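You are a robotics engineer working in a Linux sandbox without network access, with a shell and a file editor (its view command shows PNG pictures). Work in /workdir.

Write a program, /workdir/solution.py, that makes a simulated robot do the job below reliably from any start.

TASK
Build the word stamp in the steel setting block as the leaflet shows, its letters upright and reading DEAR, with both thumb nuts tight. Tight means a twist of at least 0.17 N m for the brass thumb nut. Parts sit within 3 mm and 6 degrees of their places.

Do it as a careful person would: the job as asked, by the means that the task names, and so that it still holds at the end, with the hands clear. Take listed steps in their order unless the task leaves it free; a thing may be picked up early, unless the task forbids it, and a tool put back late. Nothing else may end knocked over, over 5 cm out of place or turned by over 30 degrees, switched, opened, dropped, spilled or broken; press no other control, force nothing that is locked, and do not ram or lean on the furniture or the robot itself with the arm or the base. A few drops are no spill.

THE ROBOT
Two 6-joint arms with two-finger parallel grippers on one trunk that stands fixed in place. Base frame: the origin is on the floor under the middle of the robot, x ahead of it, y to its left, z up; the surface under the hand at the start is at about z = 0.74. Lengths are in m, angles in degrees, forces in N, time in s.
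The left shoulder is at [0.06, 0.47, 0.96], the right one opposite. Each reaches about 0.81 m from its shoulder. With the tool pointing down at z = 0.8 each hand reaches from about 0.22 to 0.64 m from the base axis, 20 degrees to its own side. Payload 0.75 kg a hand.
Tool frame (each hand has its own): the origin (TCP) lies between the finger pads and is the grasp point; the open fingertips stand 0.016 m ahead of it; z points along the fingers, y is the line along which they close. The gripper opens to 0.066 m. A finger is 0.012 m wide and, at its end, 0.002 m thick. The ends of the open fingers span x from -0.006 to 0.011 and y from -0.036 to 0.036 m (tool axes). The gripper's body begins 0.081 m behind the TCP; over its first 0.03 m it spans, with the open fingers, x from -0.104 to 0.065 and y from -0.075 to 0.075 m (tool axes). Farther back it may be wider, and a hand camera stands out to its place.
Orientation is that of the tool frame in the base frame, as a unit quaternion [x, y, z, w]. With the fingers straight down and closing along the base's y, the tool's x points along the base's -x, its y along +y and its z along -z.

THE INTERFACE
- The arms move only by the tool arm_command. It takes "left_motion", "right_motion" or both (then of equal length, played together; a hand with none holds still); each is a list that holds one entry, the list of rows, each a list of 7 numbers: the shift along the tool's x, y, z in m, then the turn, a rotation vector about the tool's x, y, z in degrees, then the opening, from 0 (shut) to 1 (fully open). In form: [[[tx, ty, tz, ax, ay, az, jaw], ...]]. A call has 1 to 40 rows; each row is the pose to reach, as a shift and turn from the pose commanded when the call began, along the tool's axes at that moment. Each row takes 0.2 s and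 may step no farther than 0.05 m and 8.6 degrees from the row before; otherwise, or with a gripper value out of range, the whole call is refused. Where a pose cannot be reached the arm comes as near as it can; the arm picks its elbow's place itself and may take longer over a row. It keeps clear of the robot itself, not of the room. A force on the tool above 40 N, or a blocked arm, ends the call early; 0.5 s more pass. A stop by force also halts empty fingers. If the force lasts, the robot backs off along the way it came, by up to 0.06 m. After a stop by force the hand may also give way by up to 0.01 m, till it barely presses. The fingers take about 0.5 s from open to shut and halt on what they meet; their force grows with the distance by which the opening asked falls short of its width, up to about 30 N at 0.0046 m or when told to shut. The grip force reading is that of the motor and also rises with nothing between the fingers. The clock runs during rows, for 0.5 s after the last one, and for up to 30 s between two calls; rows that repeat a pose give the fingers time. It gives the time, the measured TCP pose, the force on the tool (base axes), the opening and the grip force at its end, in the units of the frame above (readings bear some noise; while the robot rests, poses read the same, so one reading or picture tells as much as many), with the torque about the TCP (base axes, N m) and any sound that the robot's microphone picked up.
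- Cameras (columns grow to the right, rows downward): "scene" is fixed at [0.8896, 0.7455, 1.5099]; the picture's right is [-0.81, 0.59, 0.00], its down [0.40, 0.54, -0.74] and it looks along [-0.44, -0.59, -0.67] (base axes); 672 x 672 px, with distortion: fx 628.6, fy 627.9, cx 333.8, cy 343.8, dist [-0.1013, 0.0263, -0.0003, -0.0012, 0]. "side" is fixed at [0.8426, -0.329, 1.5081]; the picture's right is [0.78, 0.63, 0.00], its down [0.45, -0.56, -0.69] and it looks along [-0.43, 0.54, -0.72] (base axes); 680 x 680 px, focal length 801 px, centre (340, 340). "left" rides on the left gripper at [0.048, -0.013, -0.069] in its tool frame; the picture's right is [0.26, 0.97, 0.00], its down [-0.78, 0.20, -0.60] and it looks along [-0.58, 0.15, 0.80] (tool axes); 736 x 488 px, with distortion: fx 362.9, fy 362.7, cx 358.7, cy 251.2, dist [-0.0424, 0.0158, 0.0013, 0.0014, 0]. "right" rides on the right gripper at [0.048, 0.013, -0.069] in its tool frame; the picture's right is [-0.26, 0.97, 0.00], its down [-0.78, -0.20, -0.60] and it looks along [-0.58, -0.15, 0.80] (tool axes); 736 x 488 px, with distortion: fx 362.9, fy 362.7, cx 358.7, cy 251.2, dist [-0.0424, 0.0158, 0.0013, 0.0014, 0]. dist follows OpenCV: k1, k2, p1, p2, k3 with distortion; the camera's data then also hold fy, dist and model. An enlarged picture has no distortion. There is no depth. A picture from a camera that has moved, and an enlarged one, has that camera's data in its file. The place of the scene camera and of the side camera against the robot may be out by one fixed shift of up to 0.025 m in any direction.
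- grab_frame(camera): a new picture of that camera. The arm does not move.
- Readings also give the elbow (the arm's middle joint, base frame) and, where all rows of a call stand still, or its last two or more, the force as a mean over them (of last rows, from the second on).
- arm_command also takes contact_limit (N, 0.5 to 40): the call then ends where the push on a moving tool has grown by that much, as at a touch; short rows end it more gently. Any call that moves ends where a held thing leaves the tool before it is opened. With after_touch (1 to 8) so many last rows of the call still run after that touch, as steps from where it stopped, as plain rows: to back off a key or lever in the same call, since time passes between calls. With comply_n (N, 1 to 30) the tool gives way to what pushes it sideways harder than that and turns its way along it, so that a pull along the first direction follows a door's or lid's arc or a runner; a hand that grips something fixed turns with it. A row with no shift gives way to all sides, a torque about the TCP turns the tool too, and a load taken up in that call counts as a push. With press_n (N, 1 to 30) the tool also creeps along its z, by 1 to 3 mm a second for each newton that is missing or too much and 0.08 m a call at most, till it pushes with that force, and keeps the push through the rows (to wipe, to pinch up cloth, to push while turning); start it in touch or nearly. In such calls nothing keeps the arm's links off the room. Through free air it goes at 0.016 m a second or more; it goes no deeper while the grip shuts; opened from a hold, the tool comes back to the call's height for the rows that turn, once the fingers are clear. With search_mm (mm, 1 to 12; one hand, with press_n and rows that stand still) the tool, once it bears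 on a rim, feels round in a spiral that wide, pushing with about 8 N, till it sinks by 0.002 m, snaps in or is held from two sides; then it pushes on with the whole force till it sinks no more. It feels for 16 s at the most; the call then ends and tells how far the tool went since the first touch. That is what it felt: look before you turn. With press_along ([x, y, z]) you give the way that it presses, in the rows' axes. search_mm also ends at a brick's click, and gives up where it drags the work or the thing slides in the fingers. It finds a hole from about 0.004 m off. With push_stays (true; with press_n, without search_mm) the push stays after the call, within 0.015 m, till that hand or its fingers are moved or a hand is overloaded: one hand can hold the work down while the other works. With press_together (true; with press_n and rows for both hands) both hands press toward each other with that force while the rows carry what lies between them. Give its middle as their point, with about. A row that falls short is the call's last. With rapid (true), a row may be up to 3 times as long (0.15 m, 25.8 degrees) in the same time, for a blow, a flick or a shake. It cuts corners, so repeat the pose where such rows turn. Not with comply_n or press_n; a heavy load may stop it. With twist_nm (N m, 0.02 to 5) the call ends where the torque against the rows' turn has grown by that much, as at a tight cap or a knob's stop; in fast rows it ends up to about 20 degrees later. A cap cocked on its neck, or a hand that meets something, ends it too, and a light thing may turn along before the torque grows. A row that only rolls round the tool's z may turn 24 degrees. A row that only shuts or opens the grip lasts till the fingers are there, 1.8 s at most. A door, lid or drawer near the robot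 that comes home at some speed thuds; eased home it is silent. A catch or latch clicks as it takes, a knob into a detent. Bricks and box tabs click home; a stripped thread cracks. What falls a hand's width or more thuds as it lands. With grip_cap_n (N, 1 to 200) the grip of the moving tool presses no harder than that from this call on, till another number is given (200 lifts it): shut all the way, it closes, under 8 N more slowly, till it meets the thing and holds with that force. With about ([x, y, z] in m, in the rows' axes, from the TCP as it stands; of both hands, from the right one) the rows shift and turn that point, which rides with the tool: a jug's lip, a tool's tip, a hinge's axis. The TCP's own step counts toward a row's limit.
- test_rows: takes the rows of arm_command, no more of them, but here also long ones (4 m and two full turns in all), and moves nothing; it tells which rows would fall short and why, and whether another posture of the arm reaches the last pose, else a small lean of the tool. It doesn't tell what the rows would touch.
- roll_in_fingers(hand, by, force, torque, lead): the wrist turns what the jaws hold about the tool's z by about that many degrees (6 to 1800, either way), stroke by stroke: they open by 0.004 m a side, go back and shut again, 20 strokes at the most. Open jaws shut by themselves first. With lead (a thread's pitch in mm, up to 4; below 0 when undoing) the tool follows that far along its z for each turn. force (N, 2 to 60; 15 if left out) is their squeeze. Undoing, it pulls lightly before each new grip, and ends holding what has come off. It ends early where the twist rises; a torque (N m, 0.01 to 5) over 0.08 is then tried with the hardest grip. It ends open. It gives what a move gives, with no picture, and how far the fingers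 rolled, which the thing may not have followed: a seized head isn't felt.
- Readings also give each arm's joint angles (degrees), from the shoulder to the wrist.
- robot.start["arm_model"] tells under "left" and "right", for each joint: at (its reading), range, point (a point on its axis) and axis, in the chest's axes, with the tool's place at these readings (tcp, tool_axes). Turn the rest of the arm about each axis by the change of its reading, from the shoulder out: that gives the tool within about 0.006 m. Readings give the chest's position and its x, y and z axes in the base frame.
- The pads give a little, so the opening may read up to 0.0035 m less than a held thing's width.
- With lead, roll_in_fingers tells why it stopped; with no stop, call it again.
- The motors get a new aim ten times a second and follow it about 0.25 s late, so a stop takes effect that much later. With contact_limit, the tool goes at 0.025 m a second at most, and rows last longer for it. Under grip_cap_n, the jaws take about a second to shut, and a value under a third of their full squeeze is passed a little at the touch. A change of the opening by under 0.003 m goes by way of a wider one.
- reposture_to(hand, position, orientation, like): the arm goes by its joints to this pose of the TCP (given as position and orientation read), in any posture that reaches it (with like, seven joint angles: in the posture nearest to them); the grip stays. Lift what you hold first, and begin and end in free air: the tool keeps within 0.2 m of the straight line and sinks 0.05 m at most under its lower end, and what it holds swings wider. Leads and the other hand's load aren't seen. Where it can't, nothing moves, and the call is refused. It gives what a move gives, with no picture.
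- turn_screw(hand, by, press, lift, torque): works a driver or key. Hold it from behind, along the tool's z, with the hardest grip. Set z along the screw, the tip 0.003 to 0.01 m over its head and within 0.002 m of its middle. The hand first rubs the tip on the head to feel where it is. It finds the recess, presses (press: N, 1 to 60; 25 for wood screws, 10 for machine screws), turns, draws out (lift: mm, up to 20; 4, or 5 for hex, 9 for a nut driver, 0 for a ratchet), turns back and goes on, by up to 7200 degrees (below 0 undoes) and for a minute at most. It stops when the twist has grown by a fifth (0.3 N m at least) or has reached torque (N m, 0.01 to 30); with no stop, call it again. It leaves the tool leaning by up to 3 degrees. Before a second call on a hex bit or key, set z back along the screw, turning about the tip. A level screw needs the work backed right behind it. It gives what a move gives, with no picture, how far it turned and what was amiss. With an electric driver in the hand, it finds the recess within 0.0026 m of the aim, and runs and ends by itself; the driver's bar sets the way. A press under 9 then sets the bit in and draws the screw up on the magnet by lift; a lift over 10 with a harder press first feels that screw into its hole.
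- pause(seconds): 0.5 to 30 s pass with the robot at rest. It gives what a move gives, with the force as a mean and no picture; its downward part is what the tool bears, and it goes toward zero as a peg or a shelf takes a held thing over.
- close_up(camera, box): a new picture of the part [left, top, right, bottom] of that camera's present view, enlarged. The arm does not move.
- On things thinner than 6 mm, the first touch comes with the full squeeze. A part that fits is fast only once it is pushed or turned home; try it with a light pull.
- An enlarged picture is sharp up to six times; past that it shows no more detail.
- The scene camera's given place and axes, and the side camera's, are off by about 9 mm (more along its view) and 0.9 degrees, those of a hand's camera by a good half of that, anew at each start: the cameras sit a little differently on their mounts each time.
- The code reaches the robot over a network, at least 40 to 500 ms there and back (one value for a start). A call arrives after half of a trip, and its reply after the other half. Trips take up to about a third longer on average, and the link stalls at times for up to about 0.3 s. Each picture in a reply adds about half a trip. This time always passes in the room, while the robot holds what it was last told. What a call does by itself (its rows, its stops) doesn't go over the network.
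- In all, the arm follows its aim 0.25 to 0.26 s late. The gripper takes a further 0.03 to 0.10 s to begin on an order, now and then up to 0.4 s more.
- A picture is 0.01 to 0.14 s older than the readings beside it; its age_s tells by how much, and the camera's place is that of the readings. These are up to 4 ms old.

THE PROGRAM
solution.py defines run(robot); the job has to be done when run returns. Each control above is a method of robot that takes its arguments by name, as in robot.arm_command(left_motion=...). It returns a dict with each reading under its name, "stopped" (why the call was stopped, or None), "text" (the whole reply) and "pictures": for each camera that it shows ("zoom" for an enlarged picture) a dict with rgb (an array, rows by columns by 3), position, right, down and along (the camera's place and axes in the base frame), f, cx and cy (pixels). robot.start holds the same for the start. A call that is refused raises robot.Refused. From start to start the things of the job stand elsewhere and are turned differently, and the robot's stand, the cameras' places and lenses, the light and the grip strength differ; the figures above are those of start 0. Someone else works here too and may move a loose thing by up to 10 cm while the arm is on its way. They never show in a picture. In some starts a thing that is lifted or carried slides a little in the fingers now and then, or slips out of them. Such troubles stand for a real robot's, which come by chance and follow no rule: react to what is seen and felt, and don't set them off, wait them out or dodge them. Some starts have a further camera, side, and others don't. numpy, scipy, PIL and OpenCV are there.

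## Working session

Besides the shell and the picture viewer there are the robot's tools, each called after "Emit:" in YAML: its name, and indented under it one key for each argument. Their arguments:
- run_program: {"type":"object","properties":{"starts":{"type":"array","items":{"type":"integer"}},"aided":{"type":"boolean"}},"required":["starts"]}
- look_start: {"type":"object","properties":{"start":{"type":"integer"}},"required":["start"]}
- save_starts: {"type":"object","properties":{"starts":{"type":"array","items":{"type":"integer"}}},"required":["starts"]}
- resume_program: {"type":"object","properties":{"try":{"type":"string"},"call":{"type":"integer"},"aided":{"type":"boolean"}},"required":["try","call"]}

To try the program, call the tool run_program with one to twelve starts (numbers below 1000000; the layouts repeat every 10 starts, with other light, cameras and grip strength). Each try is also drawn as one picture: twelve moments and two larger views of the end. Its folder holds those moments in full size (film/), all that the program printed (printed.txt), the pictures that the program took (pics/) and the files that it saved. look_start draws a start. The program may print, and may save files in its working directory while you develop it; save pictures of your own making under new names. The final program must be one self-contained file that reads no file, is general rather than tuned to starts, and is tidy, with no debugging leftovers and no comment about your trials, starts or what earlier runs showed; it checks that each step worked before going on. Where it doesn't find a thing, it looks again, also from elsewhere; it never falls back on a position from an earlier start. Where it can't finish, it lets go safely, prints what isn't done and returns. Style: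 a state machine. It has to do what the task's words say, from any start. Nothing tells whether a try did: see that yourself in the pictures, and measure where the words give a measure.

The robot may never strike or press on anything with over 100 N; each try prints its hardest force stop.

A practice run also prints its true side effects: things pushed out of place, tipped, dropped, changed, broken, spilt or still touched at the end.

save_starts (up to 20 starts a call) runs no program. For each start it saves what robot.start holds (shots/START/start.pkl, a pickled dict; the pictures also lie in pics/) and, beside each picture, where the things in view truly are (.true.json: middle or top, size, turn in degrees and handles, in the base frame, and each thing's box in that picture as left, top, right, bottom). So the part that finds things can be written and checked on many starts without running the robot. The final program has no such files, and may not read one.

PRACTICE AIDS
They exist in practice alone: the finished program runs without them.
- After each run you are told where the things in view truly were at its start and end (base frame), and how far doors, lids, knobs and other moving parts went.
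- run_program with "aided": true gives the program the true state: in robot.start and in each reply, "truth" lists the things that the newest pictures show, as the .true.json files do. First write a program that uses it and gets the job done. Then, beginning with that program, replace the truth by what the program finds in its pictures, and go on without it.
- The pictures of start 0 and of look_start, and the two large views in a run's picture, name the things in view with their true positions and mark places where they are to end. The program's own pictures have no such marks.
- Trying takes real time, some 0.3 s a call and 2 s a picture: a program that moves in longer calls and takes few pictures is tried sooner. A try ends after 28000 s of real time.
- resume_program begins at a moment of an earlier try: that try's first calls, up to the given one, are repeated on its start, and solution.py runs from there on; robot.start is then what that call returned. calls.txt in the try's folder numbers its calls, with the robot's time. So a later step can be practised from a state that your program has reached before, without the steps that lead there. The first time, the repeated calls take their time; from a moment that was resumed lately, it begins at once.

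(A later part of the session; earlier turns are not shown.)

View /workdir/runs/048_start189/film.png

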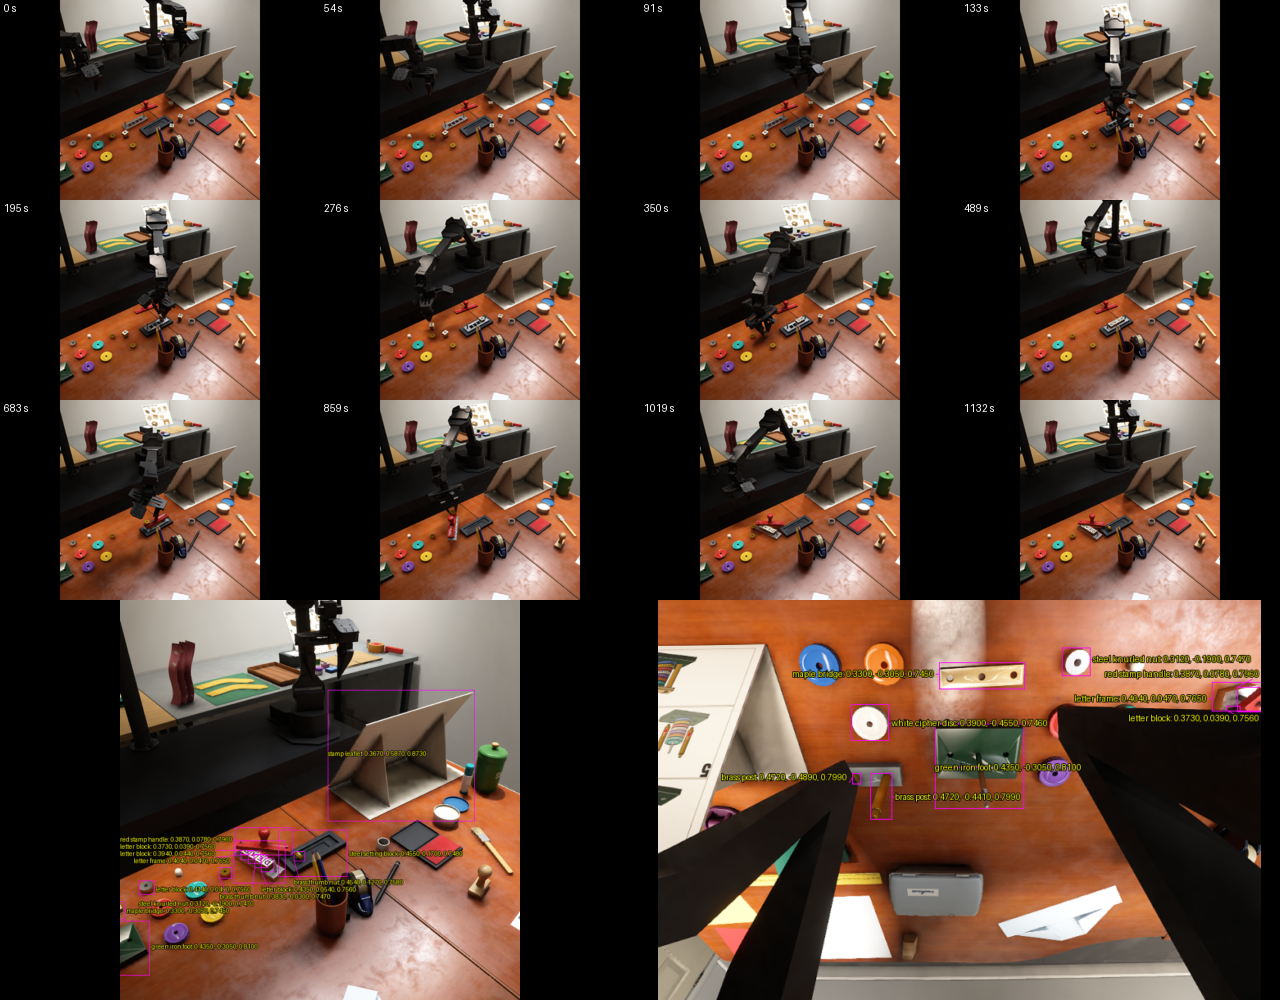

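View /workdir/runs/048_start181/film.png

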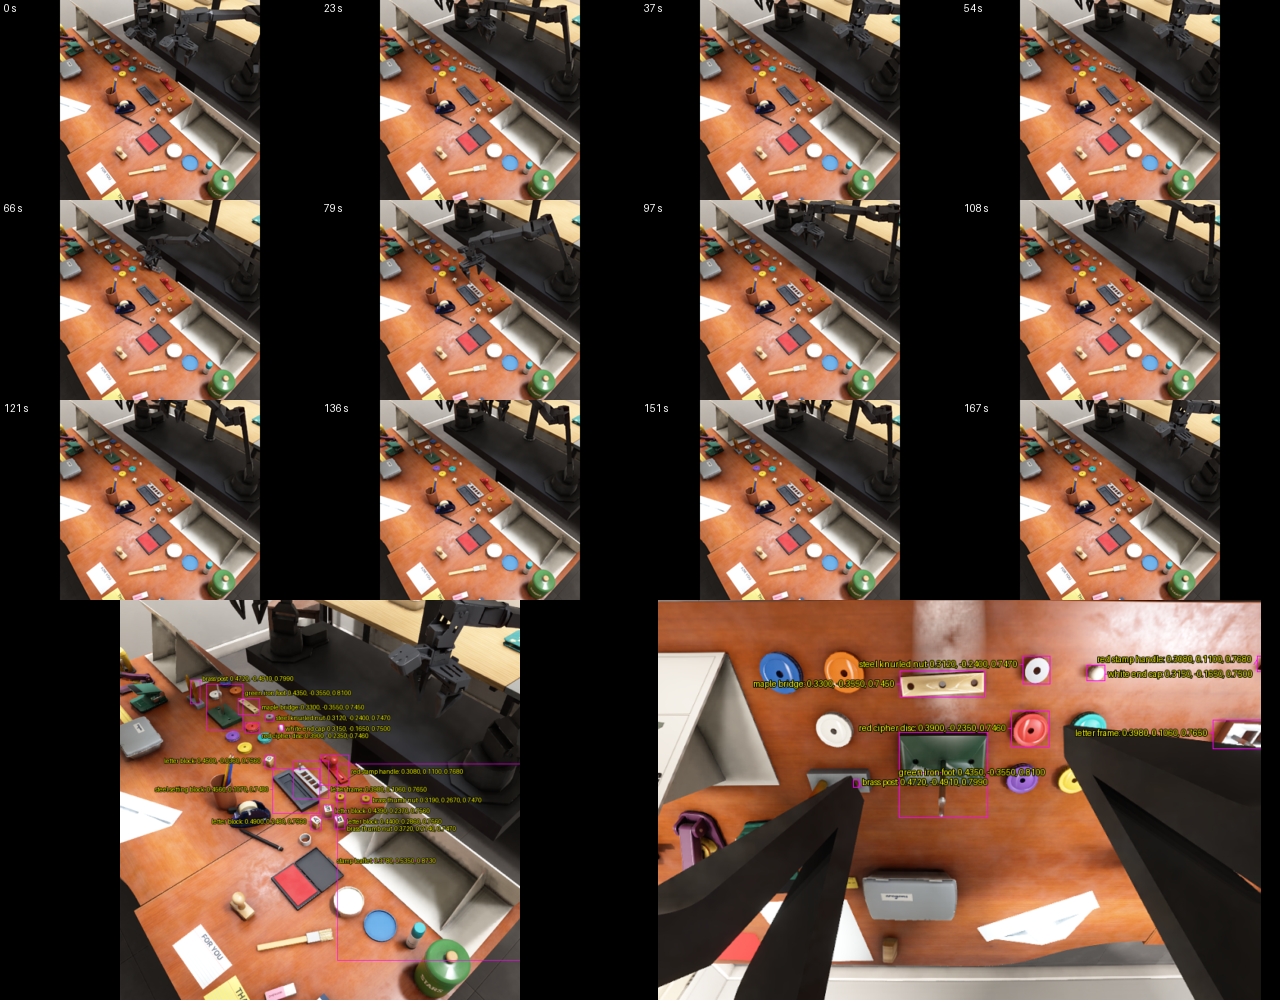

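```bash
cd /workdir; cat src/i_skills.py
```

```text
# ---------------------------------------------------------------- skills

PARKING = {'left': hanging((0.27, 0.36, 1.1), -15), 'right': hanging((0.28, -0.34, 1.07), 15)}
HUBS = {'left': (0.35, 0.08), 'right': (0.35, -0.1)}
TOUCH = 7.0
BITE, SNUG, FIRM, TIGHT = 0.1, 0.14, 0.2, 0.27
FREE_TURNS, SPARE_GAP, PRESS = 5.2, 2.3 * MM, 3 * MM
STANDING, SET_DOWN, DRAGGED = (spread((mm, mm, 0.1), (0.1, 0.1, mm)) for mm in (6, 2.5, 1.5))
IN_FINGERS, ASKEW, ALONG_STUD = spread(2, 5), spread(5, 10), spread((0, 0, 2), 0)


def raised(place, height):
    return shift(z=height) @ place


class Hands:
    """What the arms do with the parts, guided by the hand cameras."""

    def __init__(self, robot, parts):
        self.parts, self.arms = parts, {side: Arm(robot, side) for side in SIDES}
        self.eyes = Eyes(parts)
        self.gauged, self.parked, self.lost, self.turns = set(), set(), {}, {}

    @property
    def belief(self):
        for side, arm in self.arms.items():
            if self.eyes.belief.joints.get(side) is not arm.q:
                self.eyes.belief.arm_at(side, arm.q)
        return self.eyes.belief

    def held(self, side):
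        return next((part for part in self.parts if self.belief.support.get(part) == side), None)

    def load(self, side):
        """Points all over what a hand holds, in its tool frame."""
        part = self.held(side)
        if part is None:
            return np.zeros((0, 3))
        return apply(self.belief.between(side, part)[0], Solid(part.look.corners).skin(8 * MM))

    def room(self, but=()):
        carried = [part for side in SIDES if self.held(side) for part in self.eyes.riders(self.held(side))]
        return Room(self.belief, self.parts, list(but) + carried)

    def lose(self, part):
        """Notes that a part has to be sought near where it was. One that carries others keeps its last pose."""
        self.lost[part] = self.belief.place(part)[:3, 3]
        if len(self.eyes.riders(part)) == 1:
            self.forget(part)

    def forget(self, part):
        self.belief.forget(part)
        part.assume(0)

    # ---- going about

    def path(self, side, tools, start=None):
        path = [self.arms[side].q if start is None else start]
        for tool in tools:
            path += line(SIDES[side], path[-1], self.belief.readings_for(side, tool))
        return path[1:]

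    @staticmethod
    def check(side, stopped):
        if stopped:
            raise Trouble(f'the {side} arm was stopped: {stopped}')

    def go(self, side, *tools):
        self.check(side, self.arms[side].follow(self.path(side, tools)))

    def travel(self, side, goal):
        """Takes the hand up, over and down to goal, as low as the things on the way allow."""
        for other in SIDES:
            if other != side:
                self.park(other)
        self.parked.discard(side)
        self.check(side, self.arms[side].follow(*self.route(side, goal)))

    def route(self, side, goal):
        arm, room, load, start = self.arms[side], self.room(), self.load(side), self.belief.place(side)
        lowest = np.vstack([load, (0, 0, FINGERTIP * MM)])
        floor = CLUTTER_Z + max(-(lowest @ tool[2, :3]).min() for tool in (start, goal))
        for height in floor + np.array([0, 0.025, 0.05, 0.09, 0.15, 0.27]):
            up, over = (raised(tool, max(0.0, height - tool[2, 3])) for tool in (start, goal))
            hub = [pose(tool[:3, :3], (*HUBS[side], tool[2, 3])) for tool in (up, over)]
            for stops in ([over], hub + [over]):
                rise = self.path(side, [up])
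                across = self.path(side, stops, rise[-1])
                if room.passes(side, across, max(arm.opening, arm.jaw), load):
                    return rise, across, self.path(side, [goal], across[-1])
        raise Trouble(f'there is no free way for the {side} hand')

    def park(self, side):
        if side not in self.parked:
            self.check(side, self.arms[side].follow(*self.route(side, PARKING[side])))
            self.parked.add(side)

    def rise(self):
        """Takes both hands straight up, over everything, and then to their parking places."""
        for arm in self.arms.values():
            arm.anchor(joints_for(arm.sign, raised(arm.tool, max(0.0, 1.07 - arm.tool[2, 3]))))
        for side in sorted(SIDES, key=lambda side: -abs(self.arms[side].tool[1, 3])):
            self.arms[side].anchor(joints_for(SIDES[side], PARKING[side]))
            self.parked.add(side)

    def withdraw(self, side):
        """Lifts a hand clear of its work; it opens fully unless it holds a part."""
        arm = self.arms[side]
        self.go(side, raised(self.belief.place(side), 0.05))
        if not self.held(side):
            arm.grip(FULL_OPENING)
        arm.anchor(arm.q)

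    def back_off(self, side):
        """Takes a hand out of whatever it was doing; it keeps only a part that it still holds."""
        arm = self.arms[side]
        if self.held(side) and arm.opening < 4 * MM:
            self.lose(self.held(side))
        if not self.held(side):
            arm.grip(arm.opening + 2 * PICK_GAP)
        self.withdraw(side)

    # ---- looking

    def look(self, side):
        arm = self.arms[side]
        self.eyes.show(side, arm.picture(), arm.q, arm.opening)
        if not self.held(side) and side not in self.gauged and self.eyes.gauge_fingers():
            self.gauged.add(side)

    def track(self, part, least=0.3):
        """Updates a part from the last picture; if it should show there and doesn't, it is sought farther off."""
        eyes, support = self.eyes, self.belief.support[part]
        if support == TABLE:
            return eyes.track(part, STANDING, least) or eyes.find(part, around(self.belief.place(part)[:, 3], 0.12))
        if support in SIDES:
            return eyes.track(part, IN_FINGERS, least) or eyes.track(part, ASKEW)
        return eyes.confirm(part, least)

    def confirm_all(self, but=()):
        """Sharpens the belief on the resting parts; returns the loose ones that should show but are not to be seen."""
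        resting = [part for part in self.parts[:-1]
                   if part not in but and self.belief.knows(part) and self.belief.support[part] not in SIDES]
        return [part for part in resting if not self.eyes.confirm(part) and self.belief.support[part] == TABLE
                and self.eyes.in_view(part) and not self.track(part)]

    def sight_anew(self, side, part, least=0.3):
        """Looks at a part and what it rests on; tells whether it still is about where it was believed to be."""
        before, stack = self.belief.place(part), self.belief.stack(part)
        self.look(side)
        if self.held(side):
            self.track(self.held(side))
        self.confirm_all(but=stack)
        if not any([self.track(each, least) for each in stack]):
            self.lose(stack[0])
            raise Trouble(f'the {stack[0]} is not where it was')
        moved = step_of(inv(before) @ self.belief.place(part))
        return np.linalg.norm(moved[:3]) < 0.012 and np.degrees(np.linalg.norm(moved[3:])) < 12

    # ---- fine moves

    def offset(self, key, goal):
        """The shift and turn, in base axes, that take a hand or what it holds to goal."""
        now = self.belief.place(key)
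        return goal[:3, 3] - now[:3, 3], rotvec(goal @ inv(now))

    def tool_for(self, side, key, goal):
        """The tool pose that brings key, the hand or what it holds, to goal."""
        return goal @ self.belief.between(key, side)[0]

    def centre(self, side, key, goal, tolerance):
        """Trims the wrist till key will pass through goal when the shoulder alone lowers the arm."""
        arm = self.arms[side]
        for _ in range(4):
            way, twist = self.offset(key, goal)
            rates = jacobian(arm.sign, arm.q)
            rates[:3] += np.cross(rates[3:].T, self.belief.between(side, key)[0][:3, 3] @ arm.tool[:3, :3].T).T
            change = np.linalg.solve(rates[[0, 1, 2, 5]][:, [1, 3, 4, 5]], np.r_[way, twist[2]])[1:]
            miss = np.linalg.norm(rates[:2, 3:] @ change)
            if (miss < tolerance and abs(np.degrees(change[2])) < 0.45) or way[2] > -2 * MM:
                return
            self.check(side, arm.trim(np.clip(np.degrees(change), -4, 4)))

    def lower(self, side, key, goal, straight_from, beyond=0.0):
        """Lowers key to goal, or beyond it, till it meets something; tells how far over goal it ends."""
        for _ in range(30):
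            height = -self.offset(key, goal)[0][2]
            if height + beyond < 0.8 * MM or self.arms[side].push > TOUCH:
                break
            straight = height < straight_from
            self.check(side, self.arms[side].sink(min(height + beyond, (3.0 if straight else 1.8) * MM), straight))
        return height

    # ---- pick and place

    def reach(self, move):
        """Brings the open fingers round the part; False if it has moved so that a new plan is needed."""
        part, side, hold, arm = move.part, move.side, move.hold, self.arms[move.side]
        self.travel(side, raised(self.belief.place(part) @ hold.tool, 0.06))
        if not self.sight_anew(side, part):
            return False
        self.eyes.map_table()
        arm.jaw = min(hold.width + 2 * PICK_GAP, FULL_OPENING)
        self.go(side, *(raised(self.belief.place(part) @ hold.tool, height) for height in (0.045, 0.02)))
        if not self.sight_anew(side, part):
            self.withdraw(side)
            return False
        goal = self.belief.place(part) @ hold.tool
        self.go(side, raised(goal, 0.006))
        self.centre(side, side, goal, 0.9 * MM)
        self.lower(side, side, goal, 0, beyond=-1.2 * MM)
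        if np.abs(self.offset(side, goal)[0]).max() > 4.5 * MM:
            raise Trouble(f'the fingers do not get down to the {part}')
        return True

    def pinch(self, move):
        arm = self.arms[move.side]
        arm.grip(0)
        if not -4.5 * MM < arm.opening - move.hold.width < 2 * MM:
            raise Trouble(f'the fingers closed to {arm.opening / MM:.1f} mm on the {move.part}')

    def grasp(self, move):
        """Closes the fingers on the part, which from then on goes with the hand."""
        try:
            self.pinch(move)
        except Trouble:
            self.lose(move.part)
            raise
        slid = step_of(self.belief.between(move.side, move.part)[0] @ move.hold.tool) * (1, 0, 1, 0, 1, 0)
        place = pose_of(slid) @ inv(move.hold.tool)
        carry = adjoint(inv(place))
        self.belief.seat(move.part, move.side, place, carry @ spread((0.8, 0.4, 0.8), (1, 1, 0.8)) @ carry.T)

    def check_held(self, move):
        if self.arms[move.side].opening < move.hold.width - 6 * MM:
            self.lose(move.part)
            raise Trouble(f'the {move.part} has left the fingers')

    def goal(self, move):
        return self.belief.place(move.support) @ move.place

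    def height(self, move):
        """How far the part is over its goal."""
        return -self.offset(move.part, self.goal(move))[0][2]

    def over_goal(self, move, height):
        """The tool pose at which the held part is this high over its goal."""
        return self.tool_for(move.side, move.part, raised(self.goal(move), height))

    def let_go(self, move):
        arm = self.arms[move.side]
        arm.relax()
        arm.grip(move.hold.width + 2 * LEAVE_GAP)
        self.withdraw(move.side)

    def set_down(self, move):
        """Stands the held part on its spot of the table; False if that has been taken meanwhile."""
        self.travel(move.side, self.over_goal(move, 0.04))
        self.check_held(move)
        self.look(move.side)
        self.confirm_all()
        self.track(move.part)
        if self.room().gap(apply(self.goal(move), move.part.look.corners)) < 8 * MM:
            return False
        self.go(move.side, self.over_goal(move, 0.004))
        self.lower(move.side, move.part, self.goal(move), np.inf, beyond=4 * MM)
        self.check_held(move)
        place = self.belief.between(TABLE, move.part)[0]
        self.belief.seat(move.part, TABLE, shift(*place[:2, 3]) @ turn('z', yaw_of(place)), SET_DOWN)
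        self.let_go(move)
        return True

    def vantage(self, move):
        """A tool pose near the goal from which the held part hides least of what it goes into."""
        over, room, arm = self.over_goal(move, move.part.mouth + 0.027), self.room(), self.arms[move.side]
        load, options = self.load(move.side), [(0.5, over)]
        for x, y, z in itertools.product((0, -0.03, 0.03, 0.06), (0, -0.03, 0.03, -0.055, 0.055), (0, 0.025)):
            way = over[:3, :2] @ (x, y)
            tool = shift(*way[:2], z) @ over
            if room.arm_cost(move.side, tool) < 3 and (x == y == 0 or room.passes(
                    move.side, [self.belief.readings_for(move.side, tool)], arm.opening, load)):
                options.append((self.eyes.doubt(move.support, move.side, tool) + 0.002 * np.hypot(x, y), tool))
        return cheapest(options)[0][1]

    def sight_fit(self, move):
        """Looks at the held part and at the little that shows of its seat."""
        self.check_held(move)
        self.look(move.side)
        self.track(move.part)
        for other in self.eyes.riders(self.belief.stack(move.support)[0]):
            self.eyes.confirm(other, least=0.04)

    def insert(self, move, depth, seeks):
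        """Lowers the held part into its seat; tells whether it got to within depth of it."""
        part, side = move.part, move.side
        self.go(side, self.over_goal(move, part.mouth + 0.024), self.over_goal(move, part.mouth + 0.009))
        self.sight_fit(move)
        self.centre(side, part, raised(self.goal(move), part.mouth), 0.7 * MM)
        self.lower(side, part, self.goal(move), part.mouth - 2 * MM, beyond=3 * MM)
        for _ in range(seeks):
            if self.height(move) > depth:
                self.arms[side].seek(-self.belief.place(side)[2, :3])
        self.check_held(move)
        if self.height(move) > depth:
            self.sight_fit(move)
        self.belief.loosen(self.belief.stack(move.support)[0], DRAGGED)
        return self.height(move) < depth and np.linalg.norm(self.offset(part, self.goal(move))[0][:2]) < 6 * MM

    def draw(self, move, way):
        """Pulls the block along way by the frame in its pocket."""
        side, arm, block = move.side, self.arms[move.side], move.support
        self.pinch(move)
        start = self.belief.place(side)
        tools = [shift(*share * way - PRESS * UP) @ start for share in np.linspace(0, 1.05, 6)]
        stopped = arm.haul(self.path(side, tools))
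        gone = (self.belief.place(side) - start)[:2, 3]
        self.belief.nudge(block, shift(*gone) @ self.belief.place(block), SET_DOWN)
        self.check(side, stopped)
        self.let_go(move)

    # ---- screwing

    def sector(self, move):
        return self.room([move.part]).sector(move.side, self.goal(move), move.hold)

    def astray(self, move):
        """How far (mm) the nut lies from its place between the fingers, along the tool's axes."""
        return (self.belief.between(move.side, move.part)[0] - inv(move.hold.tool))[:3, 3] / MM

    def roll(self, move, level, stops, free, **options):
        """Rolls the hand round the stud through these angles of the last joint, as for a nut this high over its seat.

        Tells why it was stopped, if it was.
        """
        side, arm, nut = move.side, self.arms[move.side], raised(self.goal(move), level)
        angles = [arm.aim[5] - arm.bias[5]]
        for stop in stops:
            angles += list(np.linspace(angles[-1], stop, int(abs(stop - angles[-1]) / 20) + 2)[1:])
        tools = rolled(self.belief, side, nut, move.hold, angles)
        return arm.roll([self.belief.readings_for(side, tool) for tool in tools], free, **options)

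    def wind_back(self, move, first, last):
        """Opens the fingers a little and brings them round the nut to where a stroke begins."""
        side, arm, stops, seen = move.side, self.arms[move.side], [first], []
        arm.grip(move.hold.width + 2 * STROKE_GAP)
        for _ in range(6):
            self.check(side, self.roll(move, self.height(move), stops, True))
            if abs(self.astray(move)[2]) < 3.5:
                self.look(side)
                self.confirm_all(but=[move.part])
                seen.append(self.eyes.track(move.part, ALONG_STUD))
                x, y, z = self.astray(move)
                if seen[-1] and -2.2 < x < 3 and abs(y) < 2.5 and -2.2 < z < 4:
                    return
            stops = [first + np.clip(last - first, -50, 50), first]
        if seen and not any(seen):
            self.lose(move.part)
        raise Trouble(f'the fingers do not come to rest round the {move.part}')

    def level(self, move):
        """The height over its seat of a nut that lay just right in the fingers as they are now."""
        return self.height(move) + self.astray(move)[2] * MM

    def stroke(self, move, level, angle, **options):
        """Turns the gripped nut on till the last joint is at angle; tells whether a twist stopped it short."""
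        arm = self.arms[move.side]
        before, stopped = arm.q[5], self.roll(move, level, [angle], False, **options)
        turns = abs(arm.q[5] - before) / 360
        self.turns[move.part] = self.turns.get(move.part, 0.0) + turns
        lower = np.clip(self.height(move) + 0.5 * MM, 0, turns * THREAD_PITCH * MM)
        self.belief.nudge(move.part, raised(self.belief.place(move.part), -lower), spread((0, 0, 0.15 * turns), 0))
        if np.linalg.norm(self.astray(move)[:2]) > 7 or 'torque' not in (stopped or 'torque'):
            raise Trouble(f'the hand was pushed off the {move.part}')
        return bool(stopped)

    def start_thread(self, move):
        """Turns the held nut on the end of its thread, so that it takes."""
        self.belief.seat(move.part, move.support, raised(move.place, THREAD_LENGTH * MM), move.part.play)
        self.turns[move.part] = 0.0
        self.stroke(move, self.level(move) - PRESS, self.sector(move)[1], twist_nm=SNUG)

    def spare(self, move):
        """How far (degrees) the nut surely turns before it meets the plate, by the count of its turns or by sight."""
        seen = (self.height(move) - SPARE_GAP) / (THREAD_PITCH * MM)
        return 360 * max(FREE_TURNS - self.turns.get(move.part, 0.0), seen)

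    def run_down(self, move):
        """Spins the nut down till it is just short of the plate, or till it is stiff in two strokes running."""
        (first, last), stiff = self.sector(move), 0
        for _ in range(int(360 * (THREAD_LENGTH / THREAD_PITCH + 4) / abs(last - first)) + 3):
            if self.spare(move) < 60 or stiff > 1:
                return
            self.wind_back(move, first, last)
            self.pinch(move)
            end = first + np.sign(last - first) * np.clip(self.spare(move), 0, abs(last - first))
            stopped = self.stroke(move, self.level(move) - PRESS, end, twist_nm=SNUG)
            stiff = stiff + 1 if stopped or self.arms[move.side].torque > FIRM else 0
        raise Trouble(f'the {move.part} does not come down')

    def tighten(self, move, twist):
        """Turns the nut on till it takes this twist, or is firm and slips in the pads; tells how far it ran loose.

        The twists are readings, which exceed the true ones by the wrist's friction of about 0.025 N m.
        """
        arm, (first, last), loose = self.arms[move.side], self.sector(move), 0
        for _ in range(int(360 * 3.5 / abs(last - first)) + 1):
            self.wind_back(move, first, last)
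            self.pinch(move)
            # Fingers that sit deep are pressed no deeper, lest they rub on the plate.
            press = np.clip((self.astray(move)[2] + 1.5) * MM, 0, PRESS / 3)
            level, felt, firm_at = self.level(move) - press, [], []
            while abs(last - arm.q[5]) > 6 and np.linalg.norm(self.astray(move)[:2]) < 4.5:
                step = 6 if firm_at or len(felt) < 2 or max(felt[-2:]) > BITE else 18
                self.stroke(move, level, arm.aim[5] + np.clip(last - arm.aim[5], -step, step))
                felt.append(arm.torque)
                loose += step * (max(felt[-5:]) < SNUG)
                if arm.torque > FIRM:
                    firm_at.append(self.astray(move)[:2])
                slips = len(firm_at) > 1 and np.linalg.norm(firm_at[-1] - firm_at[0]) > 2
                if arm.torque > twist or len(firm_at) > 5 or slips:
                    print(f'The twist on the {move.part} reads {max(felt):.2f} N m, after {loose} loose degrees.')
                    self.belief.loosen(self.belief.stack(move.part)[0], DRAGGED)
                    return loose
        raise Trouble(f'the {move.part} does not take a twist of {twist} N m')
```

```bash
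cd /workdir; cat src/j_job.py
```

```text
# ---------------------------------------------------------------- the job

VIEWS = [('left', (0.28, 0.19, 1.04), -15), ('left', (0.27, 0.05, 1.02), -15), ('left', (0.36, 0.1, 1.0), 60),
         ('right', (0.27, -0.08, 1.0), 15), ('right', (0.36, -0.03, 0.98), -50), ('right', (0.33, -0.16, 0.95), 15),
         ('left', (0.28, -0.02, 0.97), -15), ('left', (0.33, 0.02, 0.95), 0), ('left', (0.31, 0.17, 0.95), 0)]
CLOSE_VIEWS = [(0.47, y) for y in (0.28, 0.14, 0.0, -0.14)] + [(0.33, y) for y in (-0.22, -0.06, 0.1, 0.26)]
VIEW_YAWS = (0, 70, -70, 140, -140)
MOST_TRIES, MOST_TROUBLES = 14, 25


class State(enum.Enum):
    RISE, SURVEY, CHOOSE, PICK, SET_DOWN, INSERT, VERIFY, DRAW, SCREW, INSPECT, RECOVER, RETREAT, END = range(13)


class Work(enum.Enum):
    PLACE, RUN_DOWN, SNUG, TIGHTEN = 'put in place', 'run down', 'made snug', 'tightened'


class Job:
    """The state machine. Each state is the method of its name, which returns the next state."""

    def __init__(self, robot):
        self.parts = make_parts()
        self.block, self.frame, self.handle, *self.letters, first, second, self.leaflet = self.parts
        self.nuts = [first, second]
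        self.hands = Hands(robot, self.parts)
        self.eyes = self.hands.eyes
        # One nut alone would lever the plate up, so both go down before either is tightened.
        self.steps = [(part, Work.PLACE) for part in [self.frame] + self.letters + [self.handle]] + [
            (first, Work.PLACE), (first, Work.RUN_DOWN), (second, Work.PLACE), (second, Work.SNUG),
            (first, Work.TIGHTEN), (second, Work.TIGHTEN)]
        self.move = self.way = self.reading = None
        self.drawn = np.zeros(3)
        self.tries = self.misses = self.troubles = self.draws = self.rounds = 0

    @property
    def belief(self):
        return self.hands.belief

    def run(self, state=State.RISE):
        while state is not State.END:
            try:
                state = getattr(self, state.name.lower())()
            except Trouble as trouble:
                print(f'{state.name.lower()}: {trouble}')
                self.troubles += 1
                if state in (State.PICK, State.SET_DOWN, State.INSERT, State.DRAW):
                    self.move.hold.cost += 0.5
                over = self.troubles - MOST_TROUBLES
                state = State.RECOVER if over < 0 else State.RETREAT if over < 3 else State.END
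        for part, work in self.steps:
            print(f'Not done: the {part} is not {work.value}.')

    def step_done(self):
        part, work = self.steps.pop(0)
        self.tries = 0
        print(f'The {part} is {work.value}.')

    def rise(self):
        self.hands.rise()
        return State.SURVEY

    # ---- finding the parts

    def missing(self):
        return [part for part in [self.leaflet] + self.parts[:-1]
                if part in self.hands.lost or part not in self.belief.support]

    def views_of(self, at, height, yaws):
        """The hands and tool poses that show a place from this height, looking along those of yaws that can be had."""
        for yaw in yaws:
            room, tool = self.hands.room(), hanging((*at[:2], height), yaw) @ shift(0.6 * (height - TABLE_Z))
            sides = [side for side in SIDES if room.arm_cost(side, tool) < 1]
            if sides and room.finger_gap(tool, FULL_OPENING) > 0.012:
                yield min(sides, key=lambda side: side in self.hands.parked), tool

    def views(self):
        """Where to look from: round the places where parts were lost, over the whole table, then closer up."""
        for part, at in list(self.hands.lost.items()):
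            yield from itertools.takewhile(lambda _: part in self.hands.lost, self.views_of(at, 0.93, VIEW_YAWS))
        for side, at, yaw in VIEWS:
            yield side, hanging(at, yaw)
        for at in CLOSE_VIEWS if self.belief.knows(self.leaflet) else ():
            yield from itertools.islice(self.views_of(at, 0.9, np.roll(VIEW_YAWS, -self.troubles)), 1)

    def search(self, part):
        """Seeks a part in the last picture; a lost one may have toppled, or lie in its seat or on the block."""
        lost = part in self.hands.lost
        if part is self.leaflet:
            return self.eyes.find(part, ((0.25, 0.55), (0.3, 0.8)), 16)
        if self.belief.knows(part) and self.eyes.track(part, STANDING):
            return True
        if self.move and self.move.part is part and self.move.support != TABLE and self.belief.knows(self.move.support):
            if self.eyes.find_at(part, self.move.support, self.move.place, ASKEW):
                return True
        if self.eyes.find(part, ZONE, any_posture=lost):
            return True
        if not lost or part is self.block:
            return False
        near = around(self.belief.place(self.block)[:, 3], 0.1)
        return any(self.eyes.find(part, near, 3, height, PERCHED) for height in (0.013, 0.024, 0.038))

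    def examine(self, part):
        """Makes sure of a part that may have toppled, and of its posture, by a closer look from the side."""
        place = self.belief.between(TABLE, part)[0]
        if not (part.posture or part in self.nuts) or place[2, 3] > 5 * MM:
            return True
        yaws = [yaw_of(place) + off + half for off in (0, 25, -25, 50, -50) for half in (0, 180)]
        views = list(itertools.islice(self.views_of(place[:, 3], 0.86, yaws), 2))
        for side, tool in views:
            self.hands.travel(side, tool)
            self.hands.look(side)
            self.hands.confirm_all(but=[part])
            if self.eyes.find(part, around(place[:, 3], 0.015), 1, any_posture=True):
                return True
        if not part.posture and (not views or self.eyes.track(part, STANDING)):
            return True
        self.eyes.decoys.append(place[:2, 3])
        self.hands.forget(part)
        return False

    def survey(self):
        least, self.eyes.decoys = 0 if self.eyes.bare.any() else 5, []
        for count, (side, tool) in enumerate(self.views()):
            if count >= least and not self.missing():
                break
            self.hands.travel(side, tool)
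            self.hands.look(side)
            for part in self.hands.confirm_all(but=self.missing()):
                if part is not self.block:
                    self.hands.lose(part)
            found = [part for part in self.missing() if self.search(part)]
            self.eyes.map_table()
            for part in found:
                if part in self.hands.lost and self.examine(part):
                    del self.hands.lost[part]
        return State.CHOOSE

    # ---- choosing the next move

    def seats(self, part):
        """What a part goes on, and its places there."""
        if part is self.frame:
            return self.block, [shift(z=POCKET_FLOOR * MM) @ turn('z', yaw) for yaw in (0, 180)]
        if part is self.handle:
            return self.frame, [shift(z=PLATE_SEAT * MM) @ turn('z', yaw) for yaw in (0, 180)]
        if part in self.letters:
            slot = self.letters.index(part)
            if slot == 0:
                self.reading = turn('z', 180 * (self.belief.place(self.frame)[1, 0] > 0))
            return self.frame, [self.reading @ shift((slot - 1.5) * PITCH * MM, 0, LETTER_SEAT * MM)]
        taken = [self.end_of(nut) for nut in self.nuts if (nut, Work.PLACE) not in self.steps]
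        return self.frame, [shift(end * STUD_X * MM, 0, NUT_SEAT * MM) @ turn('z', yaw)
                            for end in (-1, 1) if end not in taken for yaw in range(0, 360, 45)]

    def end_of(self, nut):
        return np.sign(self.belief.between(self.frame, nut)[0][0, 3])

    def picks(self, part):
        if self.belief.support[part] in SIDES:
            return [(0.0, self.move.side, self.move.hold)]
        return holds_on(self.hands.room([part]), part)

    def draw_needed(self):
        """Plans to draw the block nearer, by its frame, if a stud is too far off for a hand to turn its nut well."""
        room = self.hands.room(self.eyes.riders(self.block))
        if self.draws > 3 or stud_stretch(room, self.belief.place(self.block)) < STEADY_REACH + 7 * MM:
            return False
        near = self.hands.room([self.frame])
        picks = holds_on(near, self.frame)
        sides = [side for side in SIDES if any(side in pick for pick in picks)]
        if not sides:
            return False
        side, self.way = plan_draw(self.eyes, room, self.block, sides, self.drawn)
        end = shift(*self.way) @ self.belief.place(self.frame)
        hold = cheapest_at(near, [pick for pick in picks if side in pick], end, LEAVE_GAP)[2]
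        if not (hold and self.way.any()):
            return False
        self.move = Move(self.frame, side, hold, self.block, self.belief.between(self.block, self.frame)[0])
        return True

    def choose(self):
        if not self.steps:
            return State.INSPECT
        part, work = self.steps[0]
        self.tries += 1
        if self.tries > MOST_TRIES:
            return State.RETREAT
        absent = [each for each in self.missing() if each in (part, self.block, self.leaflet)]
        if absent:
            self.tries += 4
            raise Trouble(f'not found: {absent}')
        seat = self.seat_of(part)
        if seat is None and work is not Work.PLACE:
            self.steps.insert(0, (part, Work.PLACE))
            return State.CHOOSE
        if seat is not None and work is Work.PLACE:
            self.belief.seat(part, self.seats(part)[0], seat, part.play)
            self.step_done()
            return State.CHOOSE
        held = self.belief.support[part] in SIDES
        if part is not self.frame and not held and self.draw_needed():
            return State.DRAW
        room = self.hands.room(self.eyes.riders(part))
        spots = free_spots(self.eyes, room, part)
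        if part.posture:
            move = plan_setting_down(room, part, self.picks(part), spots)
        elif work is Work.PLACE:
            move = plan_move(room, part, self.picks(part), *self.seats(part), spots, self.misses * held)
        else:
            move = plan_screwing(room, part, self.frame, shift(*seat[:2, 3], NUT_SEAT * MM))
        if move is None:
            raise Trouble(f'there is no way to get at the {part}')
        self.move = move
        if work is not Work.PLACE:
            return State.SCREW
        return self.carry() if held else State.PICK

    # ---- handling

    def carry(self):
        return State.SET_DOWN if self.move.support == TABLE else State.INSERT

    def pick(self):
        if not self.hands.reach(self.move):
            return State.CHOOSE
        self.hands.grasp(self.move)
        self.misses = 0
        return self.carry()

    def set_down(self):
        if self.hands.set_down(self.move) and self.move.part.posture:
            self.hands.lose(self.move.part)
            return State.SURVEY
        return State.CHOOSE

    def insert(self):
        move, hands = self.move, self.hands
        hands.travel(move.side, hands.vantage(move))
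        hands.check_held(move)
        if not hands.sight_anew(move.side, move.support, least=0.15):
            return State.CHOOSE
        hands.travel(move.side, hands.over_goal(move, move.part.mouth + 0.025))
        depth = (THREAD_LENGTH * (move.part in self.nuts) + 3) * MM
        # Feeling round with a long part that is half in would drag the block, so those are aimed anew first.
        if not hands.insert(move, depth, 0 if move.part in (self.frame, self.handle) and self.misses < 2 else 2):
            print(f'The {move.part} did not go in.')
            self.misses += 1
            hands.withdraw(move.side)
            return State.CHOOSE
        if move.part in self.nuts:
            hands.start_thread(move)
        else:
            self.belief.seat(move.part, move.support, move.place, move.part.play)
        hands.let_go(move)
        return State.VERIFY

    def seat_of(self, part):
        """The seat that a part is believed to be in, or None. That of a nut is as high as the nut is on its stud."""
        if not self.belief.knows(part) or self.belief.support[part] in SIDES:
            return None
        if part in self.nuts:
            x, y, z = self.belief.between(self.frame, part)[0][:3, 3] / MM
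            threaded = np.hypot(abs(x) - STUD_X, y) < 2.5 and -2 < z - NUT_SEAT < THREAD_LENGTH + 2.5
            return shift(np.sign(x) * STUD_X * MM, 0, z * MM) if threaded else None
        support, seats = self.seats(part)
        for seat in seats:
            off = np.abs(step_of(inv(seat) @ self.belief.between(support, part)[0]))
            if off[:3].max() < 2.4 * MM and np.degrees(off[3:].max()) < 4.5:
                return seat
        return None

    def verify(self):
        part, side = self.move.part, self.move.side
        self.hands.look(side)
        for below in self.belief.stack(part)[:-1]:
            self.hands.track(below)
        if not self.eyes.track(part, ASKEW):
            self.hands.lose(part)
            raise Trouble(f'the {part} is not where it was left')
        return State.CHOOSE

    def draw(self):
        if self.hands.reach(self.move):
            start = self.belief.place(self.block)
            self.draws, self.drawn = self.draws + 1, self.drawn + self.way
            self.hands.draw(self.move, self.way)
            self.hands.sight_anew(self.move.side, self.frame)
            self.drawn += (self.belief.place(self.block) - start)[:3, 3] - self.way
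        return State.CHOOSE

    def screw(self):
        move, hands, (nut, work) = self.move, self.hands, self.steps[0]
        self.belief.seat(nut, self.frame, raised(move.place, hands.height(move)), nut.play)
        if not hands.reach(move):
            return State.CHOOSE
        hands.run_down(move)
        loose = 0 if work is Work.RUN_DOWN else hands.tighten(move, TIGHT if work is Work.TIGHTEN else SNUG)
        hands.let_go(move)
        self.step_done()
        # A nut that still had some way to go may have eased the other one, or merely met a rough spot.
        # So each has to take the twist at once, from a fresh grip.
        if work is Work.TIGHTEN and (loose > 25 or not self.rounds) and self.rounds < 4:
            self.rounds += 1
            self.steps = [(each, Work.TIGHTEN) for each in sorted(self.nuts, key=lambda each: each is nut)]
        return State.CHOOSE

    # ---- ending

    def inspect(self):
        self.hands.sight_anew(self.move.side, self.move.part)
        for part in [self.handle] + self.nuts:
            if not self.eyes.confirm(part):
                self.eyes.track(part, ASKEW)
            if self.seat_of(part) is None:
                self.steps.append((part, Work.PLACE))
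        return State.RETREAT

    def recover(self):
        for side in SIDES:
            if side not in self.hands.parked:
                self.hands.back_off(side)
        return State.SURVEY

    def retreat(self):
        for side in SIDES:
            part = self.hands.held(side)
            if part:
                room = self.hands.room()
                move = plan_setting_down(room, part, self.picks(part), free_spots(self.eyes, room, part))
                if not (move and self.hands.set_down(move)):
                    raise Trouble(f'there is no room to set the {part} down')
            self.hands.park(side)
        return State.END


def run(robot):
    Job(robot).run()
```

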